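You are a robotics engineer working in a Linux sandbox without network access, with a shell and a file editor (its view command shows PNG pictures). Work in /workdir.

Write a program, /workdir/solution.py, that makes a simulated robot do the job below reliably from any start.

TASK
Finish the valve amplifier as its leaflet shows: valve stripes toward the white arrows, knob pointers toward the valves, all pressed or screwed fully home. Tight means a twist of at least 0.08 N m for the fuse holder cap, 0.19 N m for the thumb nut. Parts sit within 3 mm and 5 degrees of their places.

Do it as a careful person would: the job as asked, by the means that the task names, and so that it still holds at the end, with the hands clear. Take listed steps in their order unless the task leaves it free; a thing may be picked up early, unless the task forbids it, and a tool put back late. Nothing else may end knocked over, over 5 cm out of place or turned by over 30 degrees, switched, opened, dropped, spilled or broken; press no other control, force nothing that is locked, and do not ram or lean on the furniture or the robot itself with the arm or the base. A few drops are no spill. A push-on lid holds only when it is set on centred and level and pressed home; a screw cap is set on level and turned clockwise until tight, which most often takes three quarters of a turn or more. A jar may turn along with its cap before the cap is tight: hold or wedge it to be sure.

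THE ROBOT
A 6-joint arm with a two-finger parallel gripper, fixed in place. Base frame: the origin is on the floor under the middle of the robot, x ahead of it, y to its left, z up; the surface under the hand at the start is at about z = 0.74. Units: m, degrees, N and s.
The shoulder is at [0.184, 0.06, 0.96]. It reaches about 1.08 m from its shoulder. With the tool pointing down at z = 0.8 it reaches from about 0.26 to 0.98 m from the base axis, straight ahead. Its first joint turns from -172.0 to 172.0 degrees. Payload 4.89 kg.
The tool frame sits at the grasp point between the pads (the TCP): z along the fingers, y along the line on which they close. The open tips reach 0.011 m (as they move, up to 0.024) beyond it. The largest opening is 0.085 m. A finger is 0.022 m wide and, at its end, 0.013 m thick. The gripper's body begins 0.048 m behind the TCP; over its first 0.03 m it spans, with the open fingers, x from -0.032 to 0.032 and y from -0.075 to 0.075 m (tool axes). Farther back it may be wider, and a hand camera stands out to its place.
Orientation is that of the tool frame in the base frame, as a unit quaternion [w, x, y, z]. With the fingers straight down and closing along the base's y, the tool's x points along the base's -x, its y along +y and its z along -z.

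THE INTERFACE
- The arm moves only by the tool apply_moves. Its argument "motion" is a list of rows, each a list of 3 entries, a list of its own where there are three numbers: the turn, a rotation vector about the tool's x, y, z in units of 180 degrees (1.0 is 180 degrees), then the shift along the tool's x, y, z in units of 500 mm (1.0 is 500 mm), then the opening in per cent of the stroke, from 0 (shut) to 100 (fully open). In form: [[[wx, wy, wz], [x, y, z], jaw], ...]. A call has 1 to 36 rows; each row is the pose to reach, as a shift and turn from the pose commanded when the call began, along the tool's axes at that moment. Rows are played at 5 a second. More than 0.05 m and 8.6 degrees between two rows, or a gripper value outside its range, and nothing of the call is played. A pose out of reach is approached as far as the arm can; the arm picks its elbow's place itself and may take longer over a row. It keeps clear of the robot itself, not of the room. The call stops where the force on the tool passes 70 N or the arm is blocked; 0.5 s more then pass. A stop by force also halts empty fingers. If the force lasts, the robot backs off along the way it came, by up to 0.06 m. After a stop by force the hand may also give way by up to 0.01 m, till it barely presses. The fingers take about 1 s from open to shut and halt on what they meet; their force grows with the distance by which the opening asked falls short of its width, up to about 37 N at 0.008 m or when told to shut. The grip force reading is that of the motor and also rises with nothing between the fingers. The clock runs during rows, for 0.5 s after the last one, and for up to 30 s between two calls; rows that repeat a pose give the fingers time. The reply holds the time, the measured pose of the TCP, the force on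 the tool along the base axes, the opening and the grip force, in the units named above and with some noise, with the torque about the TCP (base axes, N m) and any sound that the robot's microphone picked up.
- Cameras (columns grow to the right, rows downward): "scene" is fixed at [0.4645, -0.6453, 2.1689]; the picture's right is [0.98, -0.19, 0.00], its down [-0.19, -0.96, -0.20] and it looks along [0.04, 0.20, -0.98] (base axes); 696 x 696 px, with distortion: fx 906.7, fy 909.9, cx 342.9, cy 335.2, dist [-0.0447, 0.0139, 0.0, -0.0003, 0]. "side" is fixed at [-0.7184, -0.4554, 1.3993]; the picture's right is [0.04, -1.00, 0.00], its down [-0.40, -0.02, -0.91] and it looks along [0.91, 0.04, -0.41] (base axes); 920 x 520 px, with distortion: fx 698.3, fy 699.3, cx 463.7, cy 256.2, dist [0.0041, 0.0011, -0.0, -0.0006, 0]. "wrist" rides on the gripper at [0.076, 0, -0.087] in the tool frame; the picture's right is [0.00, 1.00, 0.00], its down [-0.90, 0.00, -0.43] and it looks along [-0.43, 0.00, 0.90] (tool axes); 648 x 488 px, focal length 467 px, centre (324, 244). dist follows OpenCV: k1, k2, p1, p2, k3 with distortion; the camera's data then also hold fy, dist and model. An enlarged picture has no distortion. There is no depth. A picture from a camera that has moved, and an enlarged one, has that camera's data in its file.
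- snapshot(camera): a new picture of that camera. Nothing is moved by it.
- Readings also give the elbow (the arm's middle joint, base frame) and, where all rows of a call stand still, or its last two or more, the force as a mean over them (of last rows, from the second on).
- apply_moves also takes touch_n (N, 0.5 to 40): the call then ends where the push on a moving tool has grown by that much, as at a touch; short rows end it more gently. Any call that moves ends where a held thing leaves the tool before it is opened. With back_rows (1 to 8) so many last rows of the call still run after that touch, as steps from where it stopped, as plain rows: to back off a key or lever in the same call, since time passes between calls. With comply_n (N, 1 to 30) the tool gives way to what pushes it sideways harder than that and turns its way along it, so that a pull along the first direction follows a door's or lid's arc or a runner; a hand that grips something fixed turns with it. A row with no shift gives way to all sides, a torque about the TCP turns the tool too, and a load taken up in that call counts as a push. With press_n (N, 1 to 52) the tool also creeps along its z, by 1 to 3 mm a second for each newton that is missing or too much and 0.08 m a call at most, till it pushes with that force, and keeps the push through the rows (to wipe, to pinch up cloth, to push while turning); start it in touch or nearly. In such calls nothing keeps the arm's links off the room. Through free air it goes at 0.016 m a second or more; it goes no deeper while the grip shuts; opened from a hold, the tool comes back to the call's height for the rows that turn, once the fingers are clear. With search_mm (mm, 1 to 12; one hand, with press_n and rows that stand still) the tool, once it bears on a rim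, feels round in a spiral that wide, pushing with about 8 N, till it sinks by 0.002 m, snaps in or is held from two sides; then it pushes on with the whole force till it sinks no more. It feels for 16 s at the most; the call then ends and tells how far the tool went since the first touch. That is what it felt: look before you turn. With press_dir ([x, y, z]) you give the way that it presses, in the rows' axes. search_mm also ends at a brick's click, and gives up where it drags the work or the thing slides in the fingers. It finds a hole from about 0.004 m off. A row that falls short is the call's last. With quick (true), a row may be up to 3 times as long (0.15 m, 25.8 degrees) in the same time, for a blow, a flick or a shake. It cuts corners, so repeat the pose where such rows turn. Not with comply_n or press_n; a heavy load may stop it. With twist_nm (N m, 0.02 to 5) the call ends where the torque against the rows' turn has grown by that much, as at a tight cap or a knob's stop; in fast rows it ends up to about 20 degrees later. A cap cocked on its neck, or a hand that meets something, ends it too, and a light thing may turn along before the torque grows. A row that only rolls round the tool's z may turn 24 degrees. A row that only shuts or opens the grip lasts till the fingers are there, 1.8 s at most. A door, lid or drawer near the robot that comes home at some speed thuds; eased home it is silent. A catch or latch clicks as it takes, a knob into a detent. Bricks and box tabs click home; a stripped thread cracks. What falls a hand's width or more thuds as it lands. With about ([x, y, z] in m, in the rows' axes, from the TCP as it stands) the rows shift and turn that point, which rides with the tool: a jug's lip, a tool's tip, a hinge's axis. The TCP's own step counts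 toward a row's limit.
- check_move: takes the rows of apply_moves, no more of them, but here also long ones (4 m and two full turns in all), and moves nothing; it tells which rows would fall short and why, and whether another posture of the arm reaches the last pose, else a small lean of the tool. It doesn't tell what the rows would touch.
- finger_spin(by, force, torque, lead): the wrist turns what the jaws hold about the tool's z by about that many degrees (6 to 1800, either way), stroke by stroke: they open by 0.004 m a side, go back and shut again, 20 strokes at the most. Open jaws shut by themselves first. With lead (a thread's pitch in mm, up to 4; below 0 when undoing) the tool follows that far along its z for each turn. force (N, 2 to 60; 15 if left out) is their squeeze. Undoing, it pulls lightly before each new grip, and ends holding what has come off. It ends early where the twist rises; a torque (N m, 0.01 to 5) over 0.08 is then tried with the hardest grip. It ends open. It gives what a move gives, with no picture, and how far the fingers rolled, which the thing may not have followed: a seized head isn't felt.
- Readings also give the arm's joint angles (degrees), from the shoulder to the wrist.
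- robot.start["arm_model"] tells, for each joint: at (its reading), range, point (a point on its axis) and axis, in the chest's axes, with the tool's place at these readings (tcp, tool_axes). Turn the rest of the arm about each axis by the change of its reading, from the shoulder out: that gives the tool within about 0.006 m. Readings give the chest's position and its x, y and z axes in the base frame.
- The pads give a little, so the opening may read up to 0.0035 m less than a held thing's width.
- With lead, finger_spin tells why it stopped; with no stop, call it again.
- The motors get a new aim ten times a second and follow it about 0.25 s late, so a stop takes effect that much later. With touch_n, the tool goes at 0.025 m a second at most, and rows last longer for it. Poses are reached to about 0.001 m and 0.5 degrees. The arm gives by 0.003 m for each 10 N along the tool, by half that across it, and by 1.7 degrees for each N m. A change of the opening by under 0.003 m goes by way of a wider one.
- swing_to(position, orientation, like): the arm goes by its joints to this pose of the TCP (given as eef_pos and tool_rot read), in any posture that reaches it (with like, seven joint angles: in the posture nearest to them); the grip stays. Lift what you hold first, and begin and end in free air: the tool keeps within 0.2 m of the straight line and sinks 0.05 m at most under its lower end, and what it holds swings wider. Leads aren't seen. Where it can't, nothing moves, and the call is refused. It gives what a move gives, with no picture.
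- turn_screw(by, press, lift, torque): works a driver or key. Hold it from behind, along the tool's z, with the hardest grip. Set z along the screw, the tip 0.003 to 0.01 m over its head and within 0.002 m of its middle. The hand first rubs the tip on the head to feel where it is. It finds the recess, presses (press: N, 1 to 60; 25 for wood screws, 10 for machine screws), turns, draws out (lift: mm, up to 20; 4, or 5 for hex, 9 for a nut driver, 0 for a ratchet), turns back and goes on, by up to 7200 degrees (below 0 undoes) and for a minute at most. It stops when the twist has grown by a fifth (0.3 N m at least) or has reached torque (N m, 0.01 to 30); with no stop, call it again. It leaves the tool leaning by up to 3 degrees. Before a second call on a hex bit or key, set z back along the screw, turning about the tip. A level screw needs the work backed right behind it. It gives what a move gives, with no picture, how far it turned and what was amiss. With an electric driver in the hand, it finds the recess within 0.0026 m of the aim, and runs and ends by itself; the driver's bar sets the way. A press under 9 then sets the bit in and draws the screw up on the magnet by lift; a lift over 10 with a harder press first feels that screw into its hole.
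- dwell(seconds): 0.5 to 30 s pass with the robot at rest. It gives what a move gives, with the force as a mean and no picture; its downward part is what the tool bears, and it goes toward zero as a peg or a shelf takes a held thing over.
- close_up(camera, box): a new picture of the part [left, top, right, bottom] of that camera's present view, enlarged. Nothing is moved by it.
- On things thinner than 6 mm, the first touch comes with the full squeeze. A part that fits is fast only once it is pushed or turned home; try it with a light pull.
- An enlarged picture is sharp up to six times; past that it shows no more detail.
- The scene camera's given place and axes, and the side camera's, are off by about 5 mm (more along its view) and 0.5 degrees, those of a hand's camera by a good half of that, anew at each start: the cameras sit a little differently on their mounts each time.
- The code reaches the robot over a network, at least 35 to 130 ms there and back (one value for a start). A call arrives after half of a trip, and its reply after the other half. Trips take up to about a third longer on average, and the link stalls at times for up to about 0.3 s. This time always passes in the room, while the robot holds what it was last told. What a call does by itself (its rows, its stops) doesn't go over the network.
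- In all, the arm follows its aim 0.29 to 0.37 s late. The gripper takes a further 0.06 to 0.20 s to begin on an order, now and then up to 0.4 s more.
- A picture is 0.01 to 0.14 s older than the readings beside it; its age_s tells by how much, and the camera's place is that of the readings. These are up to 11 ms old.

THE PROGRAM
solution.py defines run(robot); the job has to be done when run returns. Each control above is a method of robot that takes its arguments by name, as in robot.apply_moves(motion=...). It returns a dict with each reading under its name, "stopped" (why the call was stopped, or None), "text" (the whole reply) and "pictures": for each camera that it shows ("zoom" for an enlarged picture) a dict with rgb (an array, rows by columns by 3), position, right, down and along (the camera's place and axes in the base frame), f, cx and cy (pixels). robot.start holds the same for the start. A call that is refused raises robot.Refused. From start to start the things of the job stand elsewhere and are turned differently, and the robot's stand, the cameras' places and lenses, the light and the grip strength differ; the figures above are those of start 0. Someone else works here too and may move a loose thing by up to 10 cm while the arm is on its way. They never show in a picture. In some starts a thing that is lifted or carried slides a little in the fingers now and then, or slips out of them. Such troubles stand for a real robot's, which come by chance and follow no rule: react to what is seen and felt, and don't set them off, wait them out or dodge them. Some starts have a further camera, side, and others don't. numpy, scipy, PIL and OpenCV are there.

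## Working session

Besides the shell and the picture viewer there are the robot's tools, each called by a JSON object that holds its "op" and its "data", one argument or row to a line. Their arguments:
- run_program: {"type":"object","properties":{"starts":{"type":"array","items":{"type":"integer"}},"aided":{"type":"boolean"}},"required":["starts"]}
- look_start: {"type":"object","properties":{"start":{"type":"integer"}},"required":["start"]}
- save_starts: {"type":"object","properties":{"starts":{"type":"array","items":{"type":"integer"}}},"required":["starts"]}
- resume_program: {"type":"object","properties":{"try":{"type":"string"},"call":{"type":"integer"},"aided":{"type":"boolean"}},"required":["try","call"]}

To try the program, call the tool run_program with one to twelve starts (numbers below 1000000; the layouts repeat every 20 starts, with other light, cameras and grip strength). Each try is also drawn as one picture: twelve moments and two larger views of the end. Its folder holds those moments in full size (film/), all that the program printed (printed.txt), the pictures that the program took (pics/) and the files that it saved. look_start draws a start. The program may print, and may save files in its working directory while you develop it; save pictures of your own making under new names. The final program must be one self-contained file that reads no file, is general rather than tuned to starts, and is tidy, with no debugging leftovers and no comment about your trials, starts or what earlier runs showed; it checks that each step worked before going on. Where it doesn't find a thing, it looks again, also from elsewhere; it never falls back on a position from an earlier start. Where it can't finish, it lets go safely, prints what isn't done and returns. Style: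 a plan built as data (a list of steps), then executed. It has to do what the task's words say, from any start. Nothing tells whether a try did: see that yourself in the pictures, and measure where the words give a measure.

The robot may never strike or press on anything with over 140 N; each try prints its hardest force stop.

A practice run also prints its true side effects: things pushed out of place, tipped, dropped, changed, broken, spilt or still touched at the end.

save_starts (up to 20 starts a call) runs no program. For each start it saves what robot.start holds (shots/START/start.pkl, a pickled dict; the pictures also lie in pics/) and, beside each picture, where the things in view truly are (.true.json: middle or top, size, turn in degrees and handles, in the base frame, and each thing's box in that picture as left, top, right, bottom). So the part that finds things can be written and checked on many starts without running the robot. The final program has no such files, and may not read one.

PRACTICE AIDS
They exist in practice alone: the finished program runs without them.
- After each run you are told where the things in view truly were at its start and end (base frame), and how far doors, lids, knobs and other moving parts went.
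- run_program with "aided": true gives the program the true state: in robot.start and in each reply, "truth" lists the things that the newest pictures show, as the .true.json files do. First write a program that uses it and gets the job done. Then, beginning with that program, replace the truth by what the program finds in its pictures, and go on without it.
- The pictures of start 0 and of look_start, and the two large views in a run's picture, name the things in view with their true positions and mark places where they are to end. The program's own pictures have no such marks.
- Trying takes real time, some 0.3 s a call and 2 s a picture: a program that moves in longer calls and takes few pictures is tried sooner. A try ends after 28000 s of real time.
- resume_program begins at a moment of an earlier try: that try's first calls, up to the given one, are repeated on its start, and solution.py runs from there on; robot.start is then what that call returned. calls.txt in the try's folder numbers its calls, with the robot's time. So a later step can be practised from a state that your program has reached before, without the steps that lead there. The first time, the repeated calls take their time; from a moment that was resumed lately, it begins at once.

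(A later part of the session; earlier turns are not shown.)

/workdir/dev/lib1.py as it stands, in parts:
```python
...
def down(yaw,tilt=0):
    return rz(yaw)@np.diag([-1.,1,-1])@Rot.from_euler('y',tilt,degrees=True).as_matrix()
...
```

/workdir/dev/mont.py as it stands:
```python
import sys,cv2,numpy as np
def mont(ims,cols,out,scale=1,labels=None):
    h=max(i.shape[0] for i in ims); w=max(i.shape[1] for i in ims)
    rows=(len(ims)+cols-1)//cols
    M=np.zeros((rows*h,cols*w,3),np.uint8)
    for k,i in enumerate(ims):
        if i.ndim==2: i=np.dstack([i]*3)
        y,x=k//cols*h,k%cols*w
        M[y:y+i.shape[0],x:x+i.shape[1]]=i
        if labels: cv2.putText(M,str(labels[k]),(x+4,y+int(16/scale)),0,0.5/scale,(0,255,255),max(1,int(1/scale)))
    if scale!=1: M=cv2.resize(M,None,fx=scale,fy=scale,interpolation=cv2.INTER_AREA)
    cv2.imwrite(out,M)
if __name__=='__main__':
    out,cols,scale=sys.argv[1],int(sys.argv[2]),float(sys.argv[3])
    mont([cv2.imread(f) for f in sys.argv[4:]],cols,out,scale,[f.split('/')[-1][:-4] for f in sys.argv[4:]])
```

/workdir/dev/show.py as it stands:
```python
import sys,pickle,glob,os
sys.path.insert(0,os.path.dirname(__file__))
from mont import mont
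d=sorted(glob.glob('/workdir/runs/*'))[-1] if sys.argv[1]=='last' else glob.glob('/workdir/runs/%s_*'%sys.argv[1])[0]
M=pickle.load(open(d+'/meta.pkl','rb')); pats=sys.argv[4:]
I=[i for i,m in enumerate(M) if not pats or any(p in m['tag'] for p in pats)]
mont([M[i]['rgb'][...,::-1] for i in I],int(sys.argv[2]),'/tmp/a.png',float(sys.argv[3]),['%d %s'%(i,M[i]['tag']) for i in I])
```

```bash
cd /workdir; python3 dev/mont.py /tmp/a.png 5 0.55 $(for i in $(seq 0 19); do echo shots/$i/pics/000_scene.png; done); python3 dev/mont.py /tmp/b.png 5 0.5 $(for i in $(seq 0 19); do echo shots/$i/pics/000_wrist.png; done); python3 - <<'E'
import pickle,json,numpy as np
np.set_printoptions(precision=0,suppress=True,linewidth=200)
for i in range(20):
    s=pickle.load(open(f'shots/{i}/start.pkl','rb'))
    T={}
    for c in ('scene','side','wrist'):
        try:
            for t in json.load(open(f'shots/{i}/pics/000_{c}.true.json'))['things']: T[(t['name'],tuple(t['centre']))]=t
        except FileNotFoundError: pass
    ch=[t for t in T.values() if 'chassis' in t['name']][0]; a=np.radians(ch['yaw']); R=np.array([[np.cos(a),-np.sin(a)],[np.sin(a),np.cos(a)]])
    L=np.array([(np.array(t['centre'][:2])-ch['centre'][:2])@R for t in T.values() if any(k in t['name'] for k in ('knob','can','jewel','cap'))])*1000
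    V=np.array([(np.array(t['centre'][:2])-ch['centre'][:2])@R for t in T.values() if t['name'].endswith('valve')])*1000
    G=[((np.array(t['centre'][:2])-ch['centre'][:2])@R*1000,t['yaw']-ch['yaw']) for t in T.values() if 'guard' in t['name']]
    print(i,np.array(s['eef_pos'])*1000,ch['centre'][:2],ch['yaw'],len(L),L.min(0),L.max(0),len(V),V.min(0),V.max(0),G)
E
```

```text
0 [ 403. -402. 1050.] [0.527, -0.407] -147.0 8 [ 156. -168.] [376. 173.] 5 [-279. -199.] [-226.   19.] [(array([-379.,  -79.]), 106.0)]
1 [ 535.  -66. 1103.] [0.479, -0.37] -128.0 8 [ 202. -169.] [356. 156.] 5 [-250.  -38.] [-231.  185.] [(array([-383.,  118.]), 79.0)]
2 [ 559.  -45. 1062.] [0.474, -0.365] -151.0 8 [209. -50.] [353. 237.] 5 [-338.  -32.] [-272.  182.] [(array([-387.,  -17.]), 114.0)]
3 [ 428.  -59. 1016.] [0.539, -0.305] -97.0 8 [ 225. -117.] [382. 185.] 5 [-271.  -38.] [-254.  185.] [(array([-372.,  -36.]), 93.0)]
4 [ 309. -538. 1103.] [0.541, -0.396] -135.0 8 [ 153. -193.] [388. 139.] 5 [-237. -103.] [-234.  121.] [(array([-317.,   20.]), 89.0)]
5 [ 420. -176. 1017.] [0.487, -0.402] -127.0 8 [ 160. -194.] [326. 143.] 5 [-283.  -37.] [-265.  187.] [(array([-390.,   88.]), 78.0)]
6 [ 279. -373. 1093.] [0.456, -0.344] -133.0 8 [ 215. -118.] [378. 181.] 5 [-275.   27.] [-260.  250.] [(array([-374.,   70.]), 90.0)]
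7 [ 551. -101. 1101.] [0.5, -0.395] -147.0 8 [230. -96.] [348. 173.] 5 [-272. -140.] [-231.   81.] [(array([-382.,  -41.]), 94.0)]
8 [ 441.  -17. 1023.] [0.463, -0.331] -141.0 8 [221. -29.] [380. 199.] 5 [-270.   -8.] [-252.  215.] [(array([-381.,   13.]), 90.0)]
9 [ 410. -496. 1053.] [0.483, -0.394] -134.0 8 [ 147. -139.] [340. 169.] 5 [-257.  -98.] [-241.  125.] [(array([-373.,  135.]), 78.0)]
10 [ 431. -160. 1034.] [0.476, -0.328] -138.0 8 [165. -51.] [390. 184.] 5 [-256.  -73.] [-240.  151.] [(array([-367.,   20.]), 98.0)]
11 [ 312. -349. 1111.] [0.513, -0.4] -140.0 8 [ 157. -154.] [388. 117.] 5 [-275.  -84.] [-257.  138.] [(array([-379.,   17.]), 95.0)]
12 [ 136. -620. 1056.] [0.522, -0.406] -150.0 8 [ 202. -142.] [391. 166.] 5 [-289. -193.] [-210.   17.] [(array([-380.,  -42.]), 108.0)]
13 [ 516. -293. 1045.] [0.483, -0.37] -158.0 8 [156. -15.] [380. 289.] 5 [-298. -165.] [-208.   40.] [(array([-348., -102.]), 111.0)]
14 [ 348. -527. 1040.] [0.512, -0.365] -134.0 8 [ 167. -149.] [370. 206.] 5 [-240. -105.] [-235.  119.] [(array([-345.,   70.]), 80.0)]
15 [ 548. -115. 1032.] [0.488, -0.4] -131.0 8 [ 145. -156.] [339. 119.] 5 [-276.    2.] [-257.  226.] [(array([-359.,   29.]), 88.0)]
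16 [ 422. -461. 1034.] [0.491, -0.382] -133.0 8 [ 169. -152.] [359. 212.] 5 [-261.  -52.] [-258.  172.] [(array([-370.,  106.]), 81.0)]
17 [ 332. -299. 1109.] [0.436, -0.354] -134.0 8 [232. -89.] [374. 164.] 5 [-249.  -26.] [-231.  198.] [(array([-414.,  123.]), 88.0)]
18 [ 216. -416. 1041.] [0.5, -0.369] -125.0 8 [ 214. -195.] [378.  91.] 5 [-256.   42.] [-219.  263.] [(array([-374.,   90.]), 83.0)]
19 [ 284. -372. 1085.] [0.493, -0.361] -124.0 8 [ 229. -174.] [342. 153.] 5 [-270.   -5.] [-216.  213.] [(array([-338.,  175.]), 77.0)]
```

View /tmp/a.png

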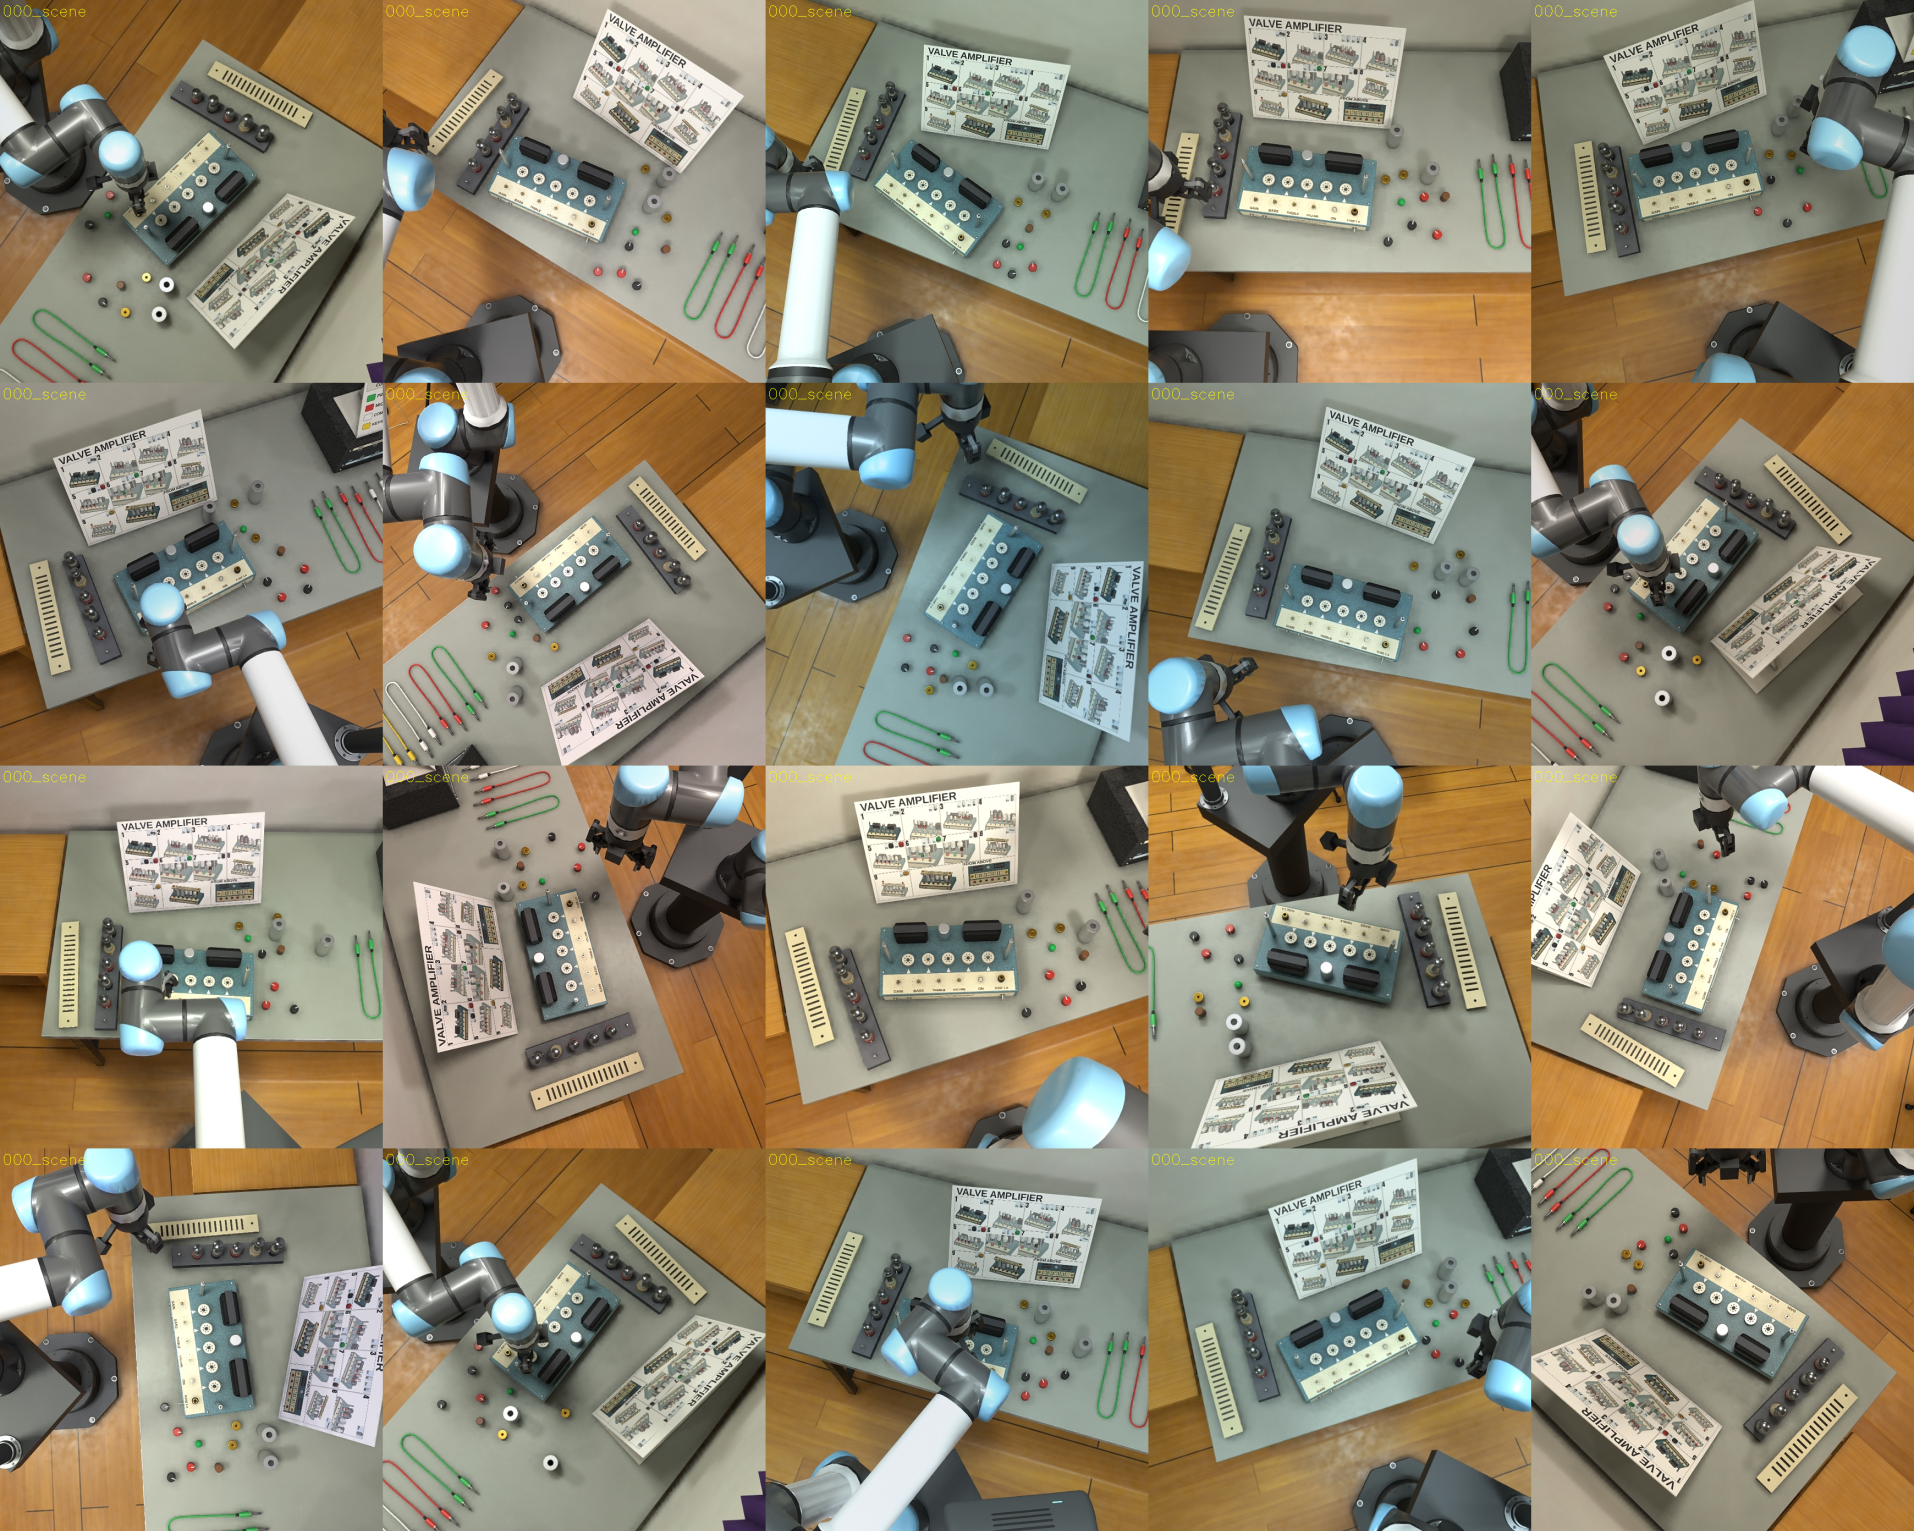

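View /tmp/b.png

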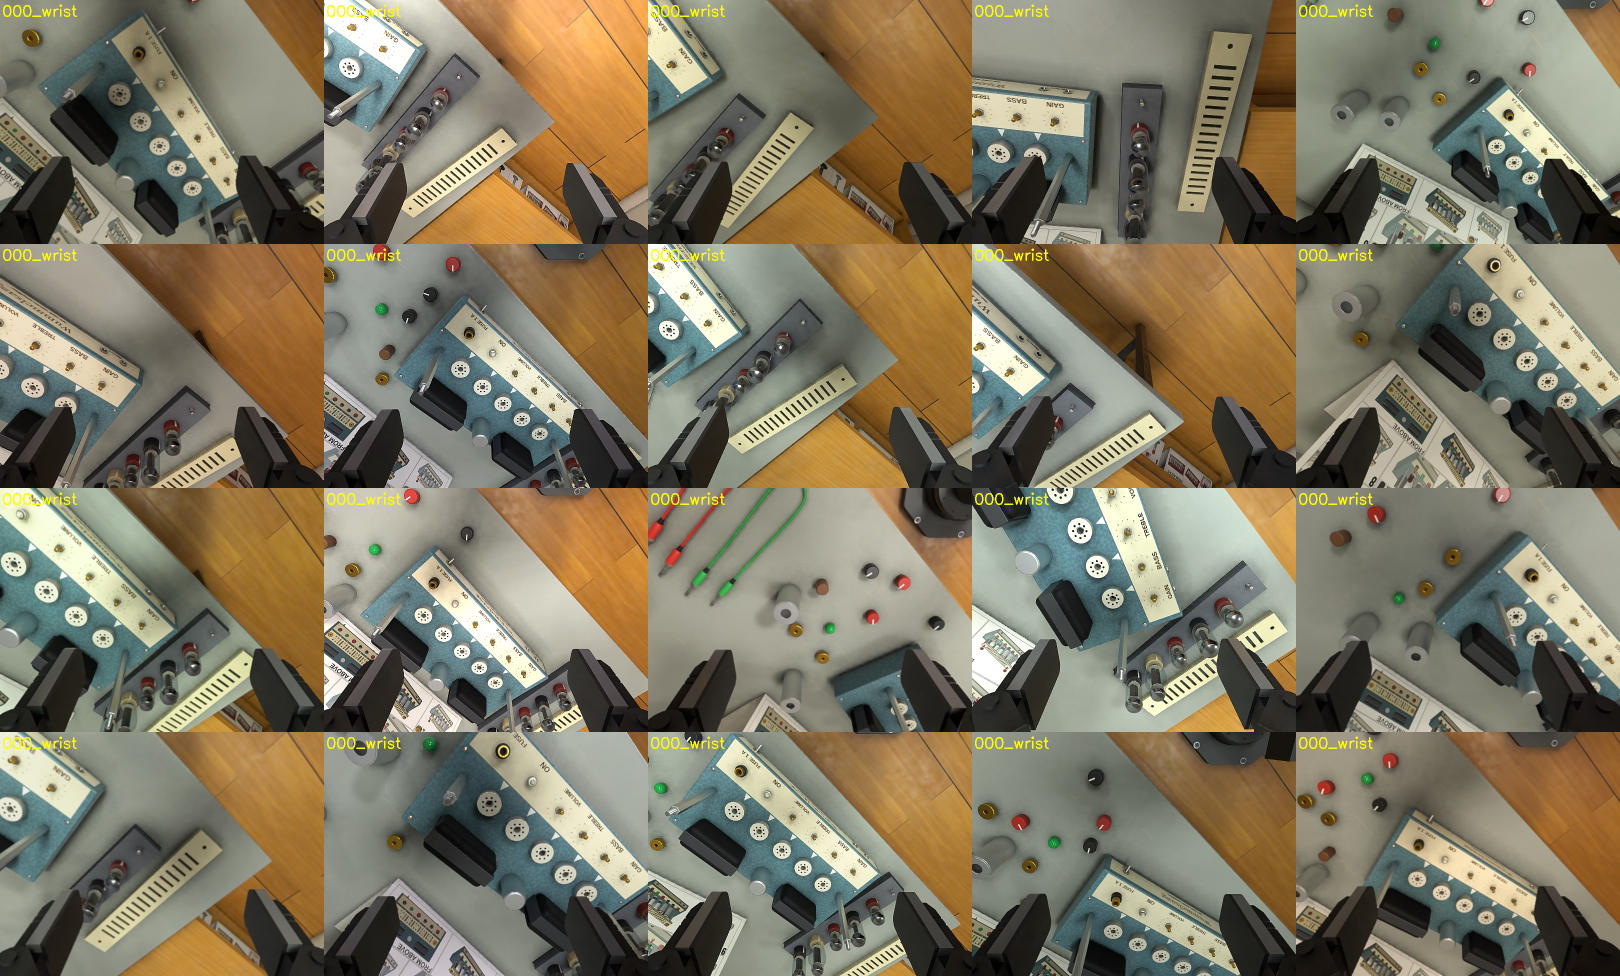

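```bash
cd /workdir; python3 - <<'E'
import pickle
M=pickle.load(open('runs/008_start3/meta.pkl','rb'))
print([(i,m['tag']) for i,m in enumerate(M)][:40])
E
python3 dev/show.py 008 5 0.6 'open' 'hover'
```

```text
[(0, 'short1 pre'), (1, 'short1 open'), (2, 'short1 shut'), (3, 'short1 hover'), (4, 'short1 in'), (5, 'short1 done'), (6, 'short2 pre'), (7, 'short2 open'), (8, 'short2 shut'), (9, 'short2 hover'), (10, 'short2 in'), (11, 'short2 done'), (12, 'tall1 pre'), (13, 'tall1 open'), (14, 'tall1 shut'), (15, 'tall1 hover'), (16, 'tall1 in'), (17, 'tall1 done'), (18, 'tall2 pre'), (19, 'tall2 open'), (20, 'tall2 shut'), (21, 'tall2 hover'), (22, 'tall2 in'), (23, 'tall2 done'), (24, 'rect pre'), (25, 'rect open'), (26, 'rect shut'), (27, 'rect hover'), (28, 'rect in'), (29, 'rect done'), (30, 'can pre'), (31, 'can open'), (32, 'can shut'), (33, 'can hi'), (34, 'can mid'), (35, 'can done'), (36, 'can pre'), (37, 'can open'), (38, 'can shut'), (39, 'can hi')]
```

View /tmp/a.png

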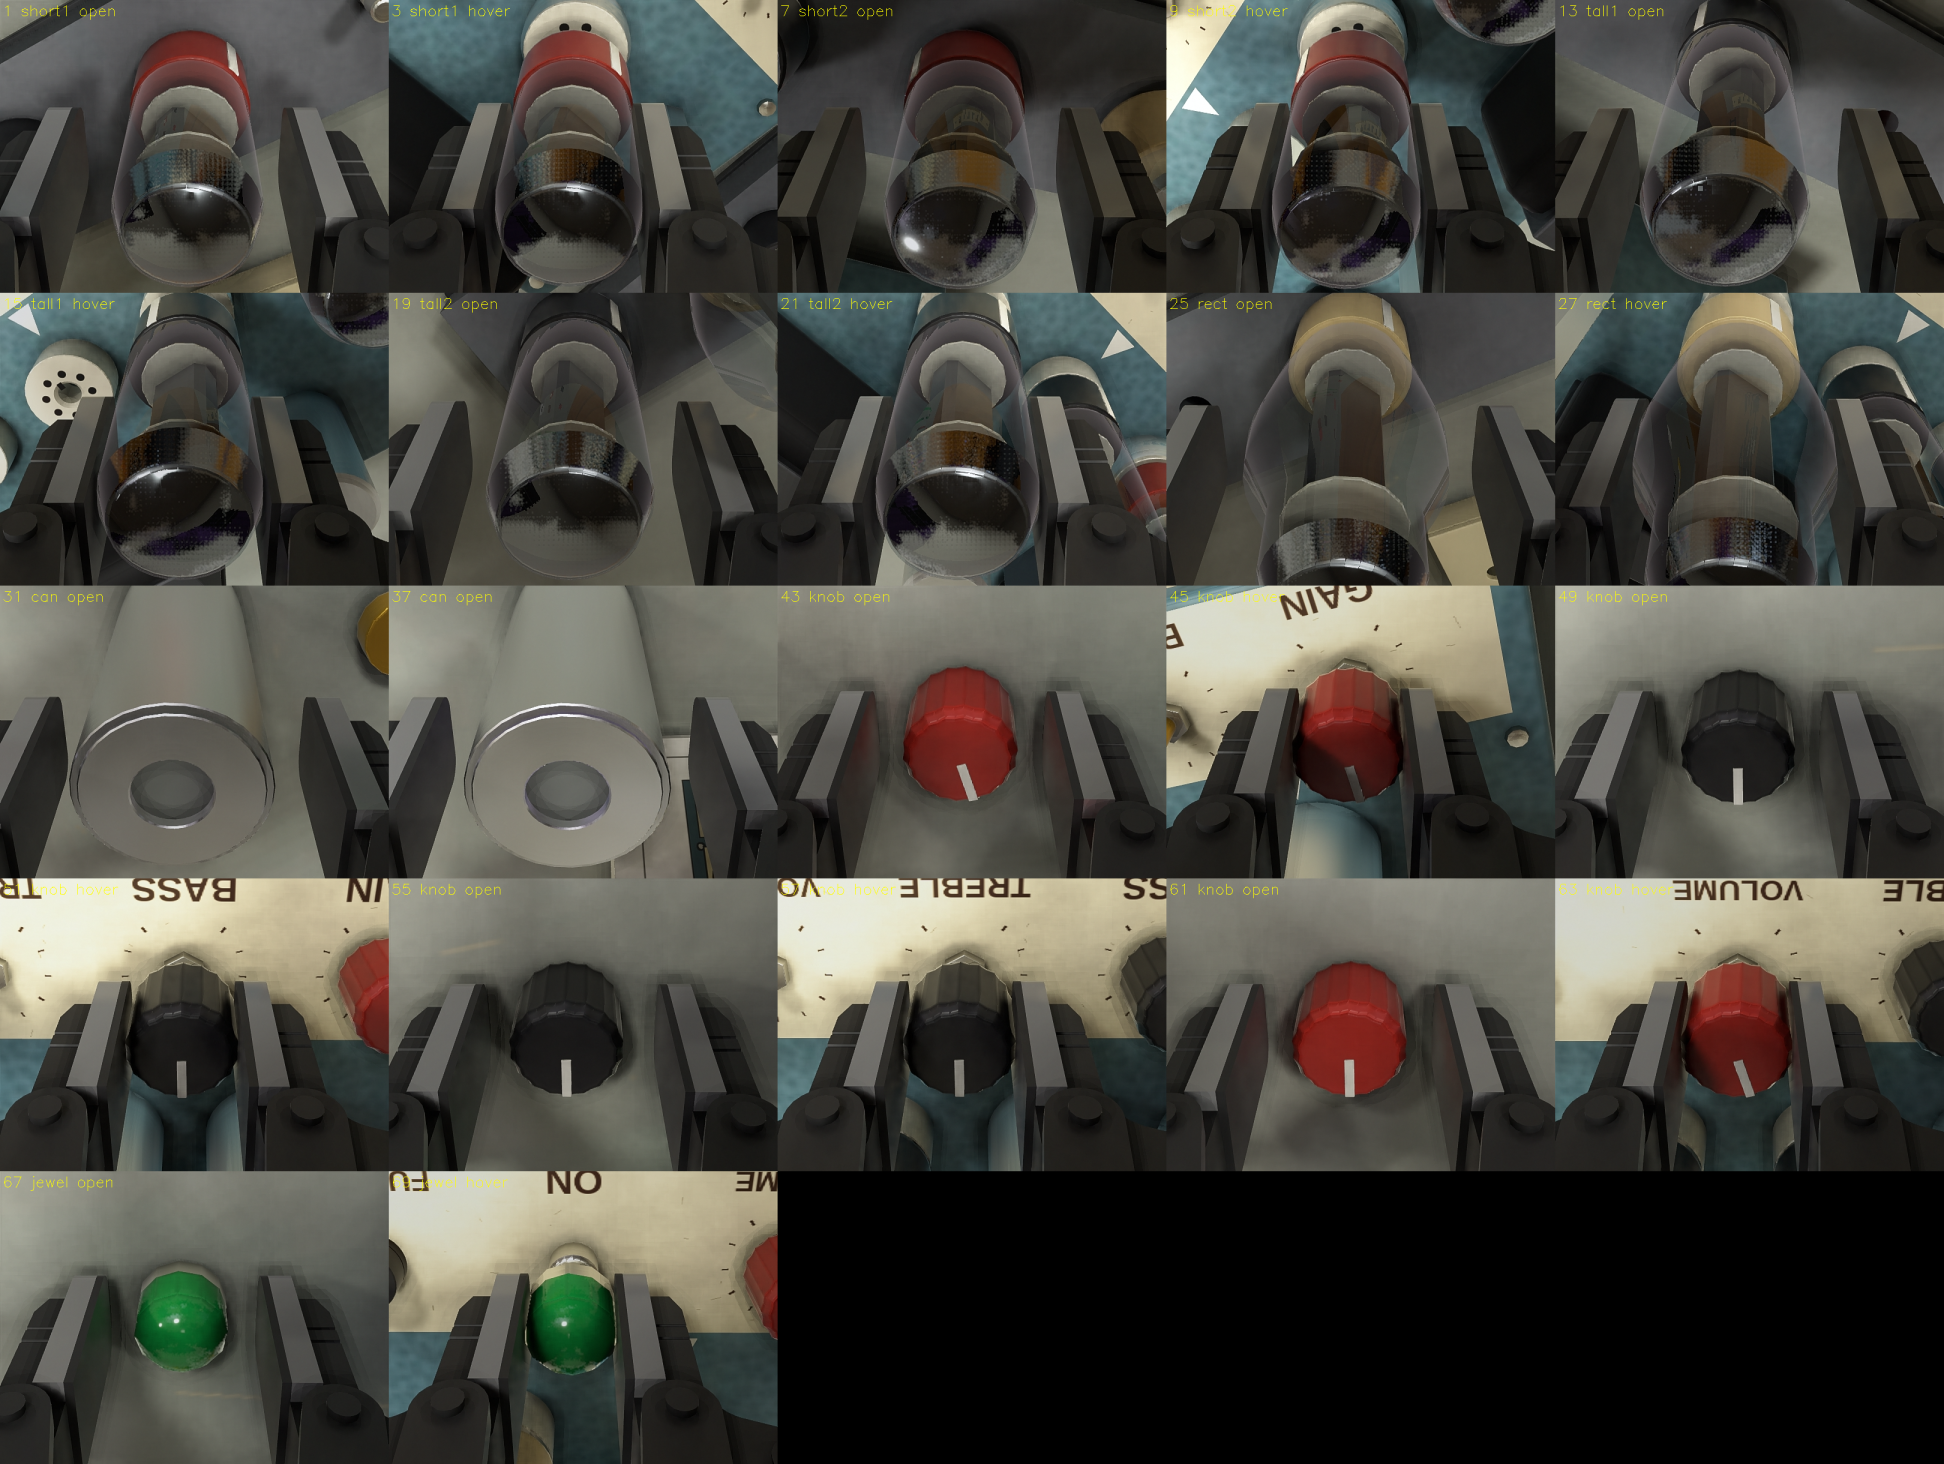

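```bash
mkdir -p /workdir/src && cd /workdir && cat > src/a_base.py <<'E'
"""Assembles the valve amplifier as its leaflet shows.

Lengths are in millimetres and angles in degrees. The chassis frame has its origin on the table
under the middle socket, x along the row of sockets (left to right) and y toward the back.
A heading is the direction in which the hand camera looks while the fingers point down.
"""
import cv2
import numpy as np
from scipy import ndimage
from scipy.optimize import least_squares, minimize
from scipy.spatial.transform import Rotation

UP = np.array([0.0, 0.0, 1.0])
TABLE_GUESS = 740.0

DECK = 62.0
SOCKET_TOP = 76.0
SOCKETS = [(52.0 * k, 0.0) for k in range(-2, 3)]
SHAFTS = [(-130.0 + 52.0 * k, -57.0) for k in range(4)]
LAMP = (82.0, -57.0)
HOLDER = (135.0, -57.0)
POSTS = [(-150.0, 0.0), (150.0, 0.0)]
POST_SHOULDER = 186.0
POST_TOP = 203.0


class Trouble(Exception):
    """A step did not work."""


# ---------------------------------------------------------------- geometry

def wrap(angle):
    return (angle + 180.0) % 360.0 - 180.0


def rot_z(angle):
    c, s = np.cos(np.radians(angle)), np.sin(np.radians(angle))
    return np.array([[c, -s, 0.0], [s, c, 0.0], [0.0, 0.0, 1.0]])


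def direction(angle):
    return rot_z(angle)[:, 0]


def bearing(vector):
    return float(np.degrees(np.arctan2(vector[1], vector[0])))


def pointing_down(heading, lean=0.0):
    """Tool axes for a heading; a positive lean turns the camera toward looking straight down."""
    return rot_z(heading) @ np.diag([-1.0, 1.0, -1.0]) @ Rotation.from_euler('y', lean, degrees=True).as_matrix()


def at_height(point, z):
    return np.array([point[0], point[1], z], float)


def apart(a, b):
    return float(np.hypot(a[0] - b[0], a[1] - b[1]))


class Frame:
    """An upright frame: an origin and a turn about the vertical."""

    def __init__(self, origin, yaw):
        self.origin, self.yaw = np.array(origin, float), float(yaw)
        self.axes = rot_z(yaw)

    def world(self, x, y, z=0.0):
        return self.origin + np.stack(np.broadcast_arrays(x, y, z), -1) @ self.axes.T

    def local(self, points):
        return (np.asarray(points) - self.origin) @ self.axes


class View:
    """A picture with its camera. `mount` corrects the camera's given place (shift, then turn)."""

    def __init__(self, picture, mount=np.zeros(6)):
        self.picture = picture
        self.rgb = np.ascontiguousarray(picture['rgb'])
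        u, _, v = np.linalg.svd(np.array([picture['right'], picture['down'], picture['along']]).T)
        self.given_axes = u @ v
        self.given_place = 1000.0 * np.array(picture['position'])
        self.focal = np.array([picture['f'], picture.get('fy') or picture['f']])
        self.centre = np.array([picture['cx'], picture['cy']]) - 0.5
        self.dist = picture.get('dist')
        self.remount(mount)

    def remount(self, mount):
        self.place = self.given_place + self.given_axes @ mount[:3]
        self.axes = self.given_axes @ Rotation.from_rotvec(mount[3:6], degrees=True).as_matrix()

    def pixels(self, points):
        local = (np.asarray(points) - self.place) @ self.axes
        flat = local[..., :2] / np.maximum(local[..., 2:], 1e-3)
        if self.dist is not None:
            k1, k2, p1, p2, k3 = self.dist
            x, y = flat[..., 0], flat[..., 1]
            r = np.minimum(x * x + y * y, 1.0)
            gain = 1 + r * (k1 + r * (k2 + r * k3))
            flat = np.stack([x * gain + 2 * p1 * x * y + p2 * (r + 2 * x * x),
                             y * gain + p1 * (r + 2 * y * y) + 2 * p2 * x * y], -1)
        return flat * self.focal + self.centre

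    def sees(self, points, margin=0.0):
        size = np.array(self.rgb.shape[1::-1]) - 1
        pixels = self.pixels(points)
        return ((pixels >= margin) & (pixels <= size - margin)).all(-1)

    def grain(self, point):
        """Millimetres to a pixel at that point."""
        return float((np.asarray(point) - self.place) @ self.axes[:, 2] / self.focal[0])

    def colours(self, points, image=None):
        """The picture's values at points in space, in an array of the points' shape."""
        image = self.rgb if image is None else image
        pixels = self.pixels(points).astype(np.float32)
        flat = pixels.reshape(-1, pixels.shape[-2], 2)
        values = cv2.remap(image, flat[..., 0], flat[..., 1], cv2.INTER_LINEAR, borderMode=cv2.BORDER_REPLICATE)
        return values.reshape(pixels.shape[:-1] + image.shape[2:]).astype(np.float32)

    def smoothed(self, point, blur):
        """The picture, blurred by that many millimetres at the point's distance."""
        sigma = max(blur / abs(self.grain(point)), 0.3)
        return cv2.GaussianBlur(self.rgb.astype(np.float32), (0, 0), sigma)


def grid(half_x, half_y, step):
    nx, ny = int(round(half_x / step)), int(round(half_y / step))
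    return np.meshgrid(np.arange(-nx, nx + 1) * step, np.arange(-ny, ny + 1) * step)


def peak(scores):
    """The highest score of a map and its place (column, row) from the map's middle, between cells."""
    row, col = np.unravel_index(np.argmax(scores), scores.shape)
    place = np.array([col - (scores.shape[1] - 1) / 2, row - (scores.shape[0] - 1) / 2])
    for k, line, i in ((0, scores[row], col), (1, scores[:, col], row)):
        if 0 < i < len(line) - 1:
            place[k] += 0.5 * (line[i + 1] - line[i - 1]) / max(2 * line[i] - line[i - 1] - line[i + 1], 1e-9)
    return float(scores[row, col]), place
E
cat > src/b_chassis.py <<'E'


# ---------------------------------------------------------------- finding the chassis

PIN_HOLES = 8.67 * np.array([direction(22.5 + 45.0 * k) for k in range(8)])


def deck_pattern(x, y):
    """The bare chassis from above."""
    image = np.empty(x.shape + (3,), np.float32)
    image[:] = (130, 135, 125)
    image[(abs(x) < 180) & (y > -89) & (y < 101)] = (55, 95, 110)
    image[(abs(x) < 170) & (y > -87) & (y < -35)] = (225, 215, 175)
    image[(y > 49) & (y < 101) & (((x > -150) & (x < -50)) | ((x > 45) & (x < 150)))] = (25, 25, 25)
    for sx, sy in SOCKETS:
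        image[np.hypot(x - sx, y - sy) < 16] = (205, 205, 195)
    return cv2.GaussianBlur(image, (0, 0), 0.8)


def spot_chassis(view):
    """How well the chassis is matched anywhere on the table, and its rough frame."""
    step, level = 5.0, TABLE_GUESS + DECK + 5
    middle = view.place + view.axes[:, 2] * (level - view.place[2]) / view.axes[2, 2]
    image = view.smoothed(middle, 2.5)
    pattern = deck_pattern(*grid(190, 110, step))
    x, y = grid(750, 750, step)

    def match(yaw):
        frame = Frame(middle, yaw)
        points = frame.world(x, y)
        plan = view.colours(points, image)
        seen = view.sees(points)
        plan[~seen] = np.median(plan[seen], 0)
        plan += np.random.default_rng(0).normal(0, 3, plan.shape).astype(np.float32)
        score, place = peak(cv2.matchTemplate(plan, pattern, cv2.TM_CCOEFF_NORMED))
        return score, yaw, frame.world(*(place * step), TABLE_GUESS - level)

    _, yaw, _ = max((match(yaw) for yaw in range(0, 360, 8)), key=lambda m: m[0])
    score, yaw, origin = max((match(yaw + turn) for turn in range(-5, 6)), key=lambda m: m[0])
    return score, Frame(origin, wrap(yaw))


def pin_holes(view, chassis, reach):
    """Pin holes of the empty sockets: their places on the chassis and in the picture."""
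    step = 0.25
    x, y = grid(13, 13, step)
    pattern = np.ones(x.shape, np.float32)
    for hole in PIN_HOLES:
        pattern -= np.clip((1.4 - np.hypot(x - hole[0], y - hole[1])) / 0.5 + 0.5, 0, 1)
    ring = ((np.hypot(x, y) > 6.5) & (np.hypot(x, y) < 13)).astype(np.float32)
    wide_x, wide_y = grid(13 + reach, 13 + reach, step)
    near_x, near_y = grid(2.5, 2.5, step)
    near = np.hypot(near_x, near_y)
    places, pixels = [], []
    for sx, sy in SOCKETS:
        if not view.sees(chassis.world(sx + x[::104, ::104], sy + y[::104, ::104], SOCKET_TOP)).all():
            continue
        grey = view.colours(chassis.world(sx + wide_x, sy + wide_y, SOCKET_TOP)).mean(2)
        score, place = peak(np.nan_to_num(cv2.matchTemplate(grey, pattern, cv2.TM_CCOEFF_NORMED, mask=ring), posinf=0))
        if score < 0.62:
            continue
        for hole in PIN_HOLES:
            spot = np.array([sx, sy]) + place * step + hole[:2]
            for _ in range(3):
                patch = view.colours(chassis.world(spot[0] + near_x, spot[1] + near_y, SOCKET_TOP)).mean(2)
                light, dark = np.median(patch[(near > 2.0) & (near < 2.5)]), patch[near < 0.8].min()
                weight = np.clip((light - patch) / max(light - dark, 1.0) - 0.3, 0, 0.4) * (near < 2.25) + 1e-9
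                spot += np.array([(weight * near_x).sum(), (weight * near_y).sum()]) / weight.sum()
            places.append((sx + hole[0], sy + hole[1], SOCKET_TOP))
            pixels.append(view.pixels(chassis.world(*spot, SOCKET_TOP)))
    return np.reshape(places, (-1, 3)), np.reshape(pixels, (-1, 2))


def adjust(views, sightings, chassis):
    """The chassis frame and the camera's mount that fit all sightings, and the misfit in millimetres."""
    def misfit(values):
        frame, errors = Frame(values[6:9], values[9]), []
        for view, (places, pixels) in zip(views, sightings):
            view.remount(values[:6])
            errors.append(((view.pixels(frame.world(*places.T)) - pixels) * view.grain(chassis.origin)).ravel())
        return np.concatenate(errors + [values[:3] * 0.05, values[3:6] * 0.5, [(values[8] - TABLE_GUESS) * 0.02]])

    fit = least_squares(misfit, np.r_[np.zeros(6), chassis.origin, chassis.yaw], x_scale='jac', loss='soft_l1', f_scale=0.3)
    error = float(np.sqrt(np.mean(misfit(fit.x) ** 2)))
    return Frame(fit.x[6:9], fit.x[9]), fit.x[:6], error
E
cat > dev/t_spot.py <<'E'
import pickle,json,time
exec(open('src/a_base.py').read()+open('src/b_chassis.py').read())
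for i in range(20):
    s=pickle.load(open(f'shots/{i}/start.pkl','rb'))
    ch=[t for t in json.load(open(f'shots/{i}/pics/000_scene.true.json'))['things'] if 'chassis' in t['name']][0]
    t=time.time(); out=[]
    for c in ('scene','wrist'):
        sc,F=spot_chassis(View(s['pictures'][c]))
        out.append('%.2f %s %.1f'%(sc,np.round(F.local(np.array(ch['centre'])*1000)[:2]-[0,5.5]),wrap(F.yaw-ch['yaw'])))
    print(i,out,'%.1f'%(time.time()-t))
E
python3 dev/t_spot.py
```

```text
0 ['0.66 [-2.  8.] 2.0', '0.76 [ 3. -6.] -1.0'] 6.0
1 ['0.88 [ 5. -6.] 1.0', '0.57 [-587. -168.] 161.0'] 6.8
2 ['0.90 [ -7. -11.] 0.0', '0.58 [-611. -112.] -168.0'] 6.6
3 ['0.92 [-0. -6.] 0.0', '0.55 [-158. -236.] -172.0'] 5.3
4 ['0.90 [9. 2.] 0.0', '0.61 [ 5. 11.] 9.0'] 5.4
5 ['0.78 [-1. -3.] 0.0', '0.62 [-0. -4.] -2.0'] 6.9
6 ['0.81 [12. -8.] -1.0', '0.75 [ 5. -7.] -1.0'] 6.2
7 ['0.87 [ -8. -12.] 0.0', '0.57 [-601. -115.] -175.0'] 6.0
8 ['0.90 [-5.  2.] 0.0', '0.52 [ 103. -416.] 93.0'] 6.8
9 ['0.66 [-15. 477.] 178.0', '0.84 [ 5. -5.] -1.0'] 6.2
10 ['0.68 [ 59. 270.] -81.0', '0.71 [ 1. -2.] -1.0'] 5.9
11 ['0.80 [-12. -11.] 0.0', '0.84 [ 4. -2.] 1.0'] 6.3
12 ['0.91 [9. 1.] -1.0', '0.54 [-74. 156.] 14.0'] 8.2
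13 ['0.74 [-7. -0.] 1.0', '0.66 [-0. -1.] 2.0'] 6.6
14 ['0.88 [13. -0.] -1.0', '0.73 [-2. -5.] 0.0'] 7.6
15 ['0.89 [-8.  2.] 1.0', '0.54 [117. 320.] -90.0'] 5.5
16 ['0.65 [-20. 529.] 175.0', '0.83 [ 7. -5.] 1.0'] 6.0
17 ['0.64 [-311. -157.] -109.0', '0.87 [ 3. -0.] 0.0'] 4.8
18 ['0.90 [-2. -2.] 1.0', '0.64 [-147.   -8.] -2.0'] 4.9
19 ['0.77 [-4. -7.] -2.0', '0.76 [-0. -4.] 0.0'] 6.9
```

```bash
cd /workdir; python3 - <<'E'
import pickle,numpy as np
from scipy.spatial.transform import Rotation as Rot
np.set_printoptions(precision=2,suppress=True,linewidth=200)
s=pickle.load(open('shots/0/start.pkl','rb'))
print({k:(v if k not in('pictures','text','arm_model') else '...') for k,v in s.items()})
print(s['arm_model'])
print({k:v for k,v in s['pictures']['wrist'].items() if k!='rgb'})
for i in range(20):
    s=pickle.load(open(f'shots/{i}/start.pkl','rb')); q=s['tool_rot']; R=Rot.from_quat([*q[1:],q[0]]).as_matrix(); p=s['pictures']['wrist']
    m=s['arm_model']; j=m['joints'][0] if 'joints' in m else None
    print(i,(np.array(p['position'])-s['eef_pos'])@R*1000,np.array(p['along'])@R*100,p['f'],p['cx'],p['cy'],p['rgb'].shape,p.get('dist'),j, s['tool_rot'])
E
```

```text
{'stopped': None, 'text': '...', 'clock': 0.0, 'eef_pos': [0.4028, -0.4024, 1.0497], 'tool_rot': [0.0, 0.0, 1.0, 0.0], 'contact_force': [-0.2, -0.4, 0.0], 'wrist_torque': [0.0, 0.03, -0.03], 'gripper_width': 0.0852, 'grip_force': 0.1, 'joint angles': [-64.3, 4.1, 0.0, 99.5, 103.6, 90.0, -64.3], 'elbow': [0.0786, -0.0246, 1.3836], 'chest position': [-0.0, 0.0, 0.96], 'chest axes': [[1.0, 0.0, 0.0], [0.0, 1.0, 0.0], [0.0, 0.0, 1.0]], 'pictures': '...', 'arm_model': '...'}
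{'at': [-64.26, 4.1, 0.0, 99.53, 103.63, 90.0, -64.26], 'range': [[-170.0, 170.0], [-95.0, 112.0], [0.0, 0.0], [2.0, 164.0], [-66.0, 273.0], [-170.0, 170.0], [-175.0, 175.0]], 'point': [[0.06, 0.0, 0.0], [0.1843, 0.0599, 0.0], [0.1843, 0.0599, 0.0], [0.0795, -0.0243, 0.4239], [0.245, -0.3675, 0.3315], [0.3594, -0.3123, 0.3315], [0.4028, -0.4024, 0.2316]], 'axis': [[0.0, 0.0, 1.0], [0.9008, 0.4343, 0.0], [0.0, 0.0, 0.0], [0.9008, 0.4343, 0.0], [-0.9008, -0.4343, 0.0], [-0.4343, 0.9008, -0.0001], [0.0001, -0.0001, -1.0]], 'slides': [False, False, False, False, False, False, False], 'tcp': [0.4028, -0.4024, 0.0895], 'tool_axes': [[-1.0, 0.0001, -0.0001], [0.0, 1.0, -0.0001], [0.0001, -0.0001, -1.0]]}
{'position': array([ 0.33, -0.4 ,  1.14]), 'right': array([-0.,  1., -0.]), 'down': array([0.9 , 0.  , 0.43]), 'along': array([ 0.43,  0.  , -0.9 ]), 'f': 467.4, 'cx': 324.0, 'cy': 244.0, 'age_s': 0.017}
0 [ 75.4   0.6 -86.3] [-43.01   0.    90.28] 467.4 324.0 244.0 (488, 648, 3) None None [0.0, 0.0, 1.0, 0.0]
1 [ 77.2  -0.6 -86.6] [-43.04  -0.04  90.26] 467.4 324.0 244.0 (488, 648, 3) None None [0.0, 0.0, 1.0, 0.0]
2 [ 76.8   0.6 -86.7] [-42.99  -0.11  90.29] 467.4 324.0 244.0 (488, 648, 3) None None [0.0, 0.0, 1.0, 0.0]
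3 [ 77.2  -0.6 -86.7] [-42.97   0.11  90.3 ] 467.4 324.0 244.0 (488, 648, 3) None None [0.0, 0.0, 1.0, 0.0]
4 [ 76.7  -0.8 -86.5] [-43.05   0.08  90.26] 467.4 324.0 244.0 (488, 648, 3) None None [0.0, 0.0, 1.0, 0.0]
5 [ 75.2   -0.27 -86.8 ] [-42.95   0.04  90.3 ] 467.4 324.0 244.0 (488, 648, 3) None None [0.0, 0.0, 1.0, -0.001]
6 [ 75.4  -0.3 -86.3] [-43.08   0.01  90.25] 467.4 324.0 244.0 (488, 648, 3) None None [0.0, 0.0, 1.0, 0.0]
7 [ 75.2  -0.4 -86.8] [-43.08  -0.2   90.25] 467.4 324.0 244.0 (488, 648, 3) None None [0.0, 0.0, 1.0, 0.0]
8 [ 75.03   0.53 -86.75] [-42.98   0.03  90.3 ] 467.4 324.0 244.0 (488, 648, 3) None None [0.001, 0.0, 1.0, -0.001]
9 [ 75.2   0.1 -86.3] [-43.01   0.    90.28] 467.4 324.0 244.0 (488, 648, 3) None None [0.0, 0.0, 1.0, 0.0]
10 [ 76.7  -0.9 -86.5] [-42.94  -0.14  90.31] 467.4 324.0 244.0 (488, 648, 3) None None [0.0, 0.0, 1.0, 0.0]
11 [ 77.4   0.2 -86.6] [-43.03   0.07  90.27] 467.4 324.0 244.0 (488, 648, 3) None None [0.0, 0.0, 1.0, 0.0]
12 [ 75.3   0.  -87. ] [-43.09   0.03  90.24] 467.4 324.0 244.0 (488, 648, 3) None None [0.0, 0.0, 1.0, 0.0]
13 [ 76.9   0.8 -86.6] [-43.29   0.02  90.15] 467.4 324.0 244.0 (488, 648, 3) None None [0.0, 0.0, 1.0, 0.0]
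14 [ 76.1  -1.1 -86.6] [-42.94  -0.01  90.31] 467.4 324.0 244.0 (488, 648, 3) None None [0.0, 0.0, 1.0, 0.0]
15 [ 76.5   0.6 -86.8] [-42.88  -0.03  90.34] 467.4 324.0 244.0 (488, 648, 3) None None [0.0, 0.0, 1.0, 0.0]
16 [ 76.4   0.8 -86.5] [-43.11  -0.02  90.23] 467.4 324.0 244.0 (488, 648, 3) None None [0.0, 0.0, 1.0, 0.0]
17 [ 75.9    0.53 -86.8 ] [-42.98   0.11  90.29] 467.4 324.0 244.0 (488, 648, 3) None None [0.0, 0.0, 1.0, -0.001]
18 [ 75.9   0.9 -86.6] [-43.04  -0.01  90.27] 467.4 324.0 244.0 (488, 648, 3) None None [0.0, 0.0, 1.0, 0.0]
19 [ 75.2   0.6 -86.6] [-43.06   0.01  90.25] 467.4 324.0 244.0 (488, 648, 3) None None [0.0, 0.0, 1.0, 0.0]
```

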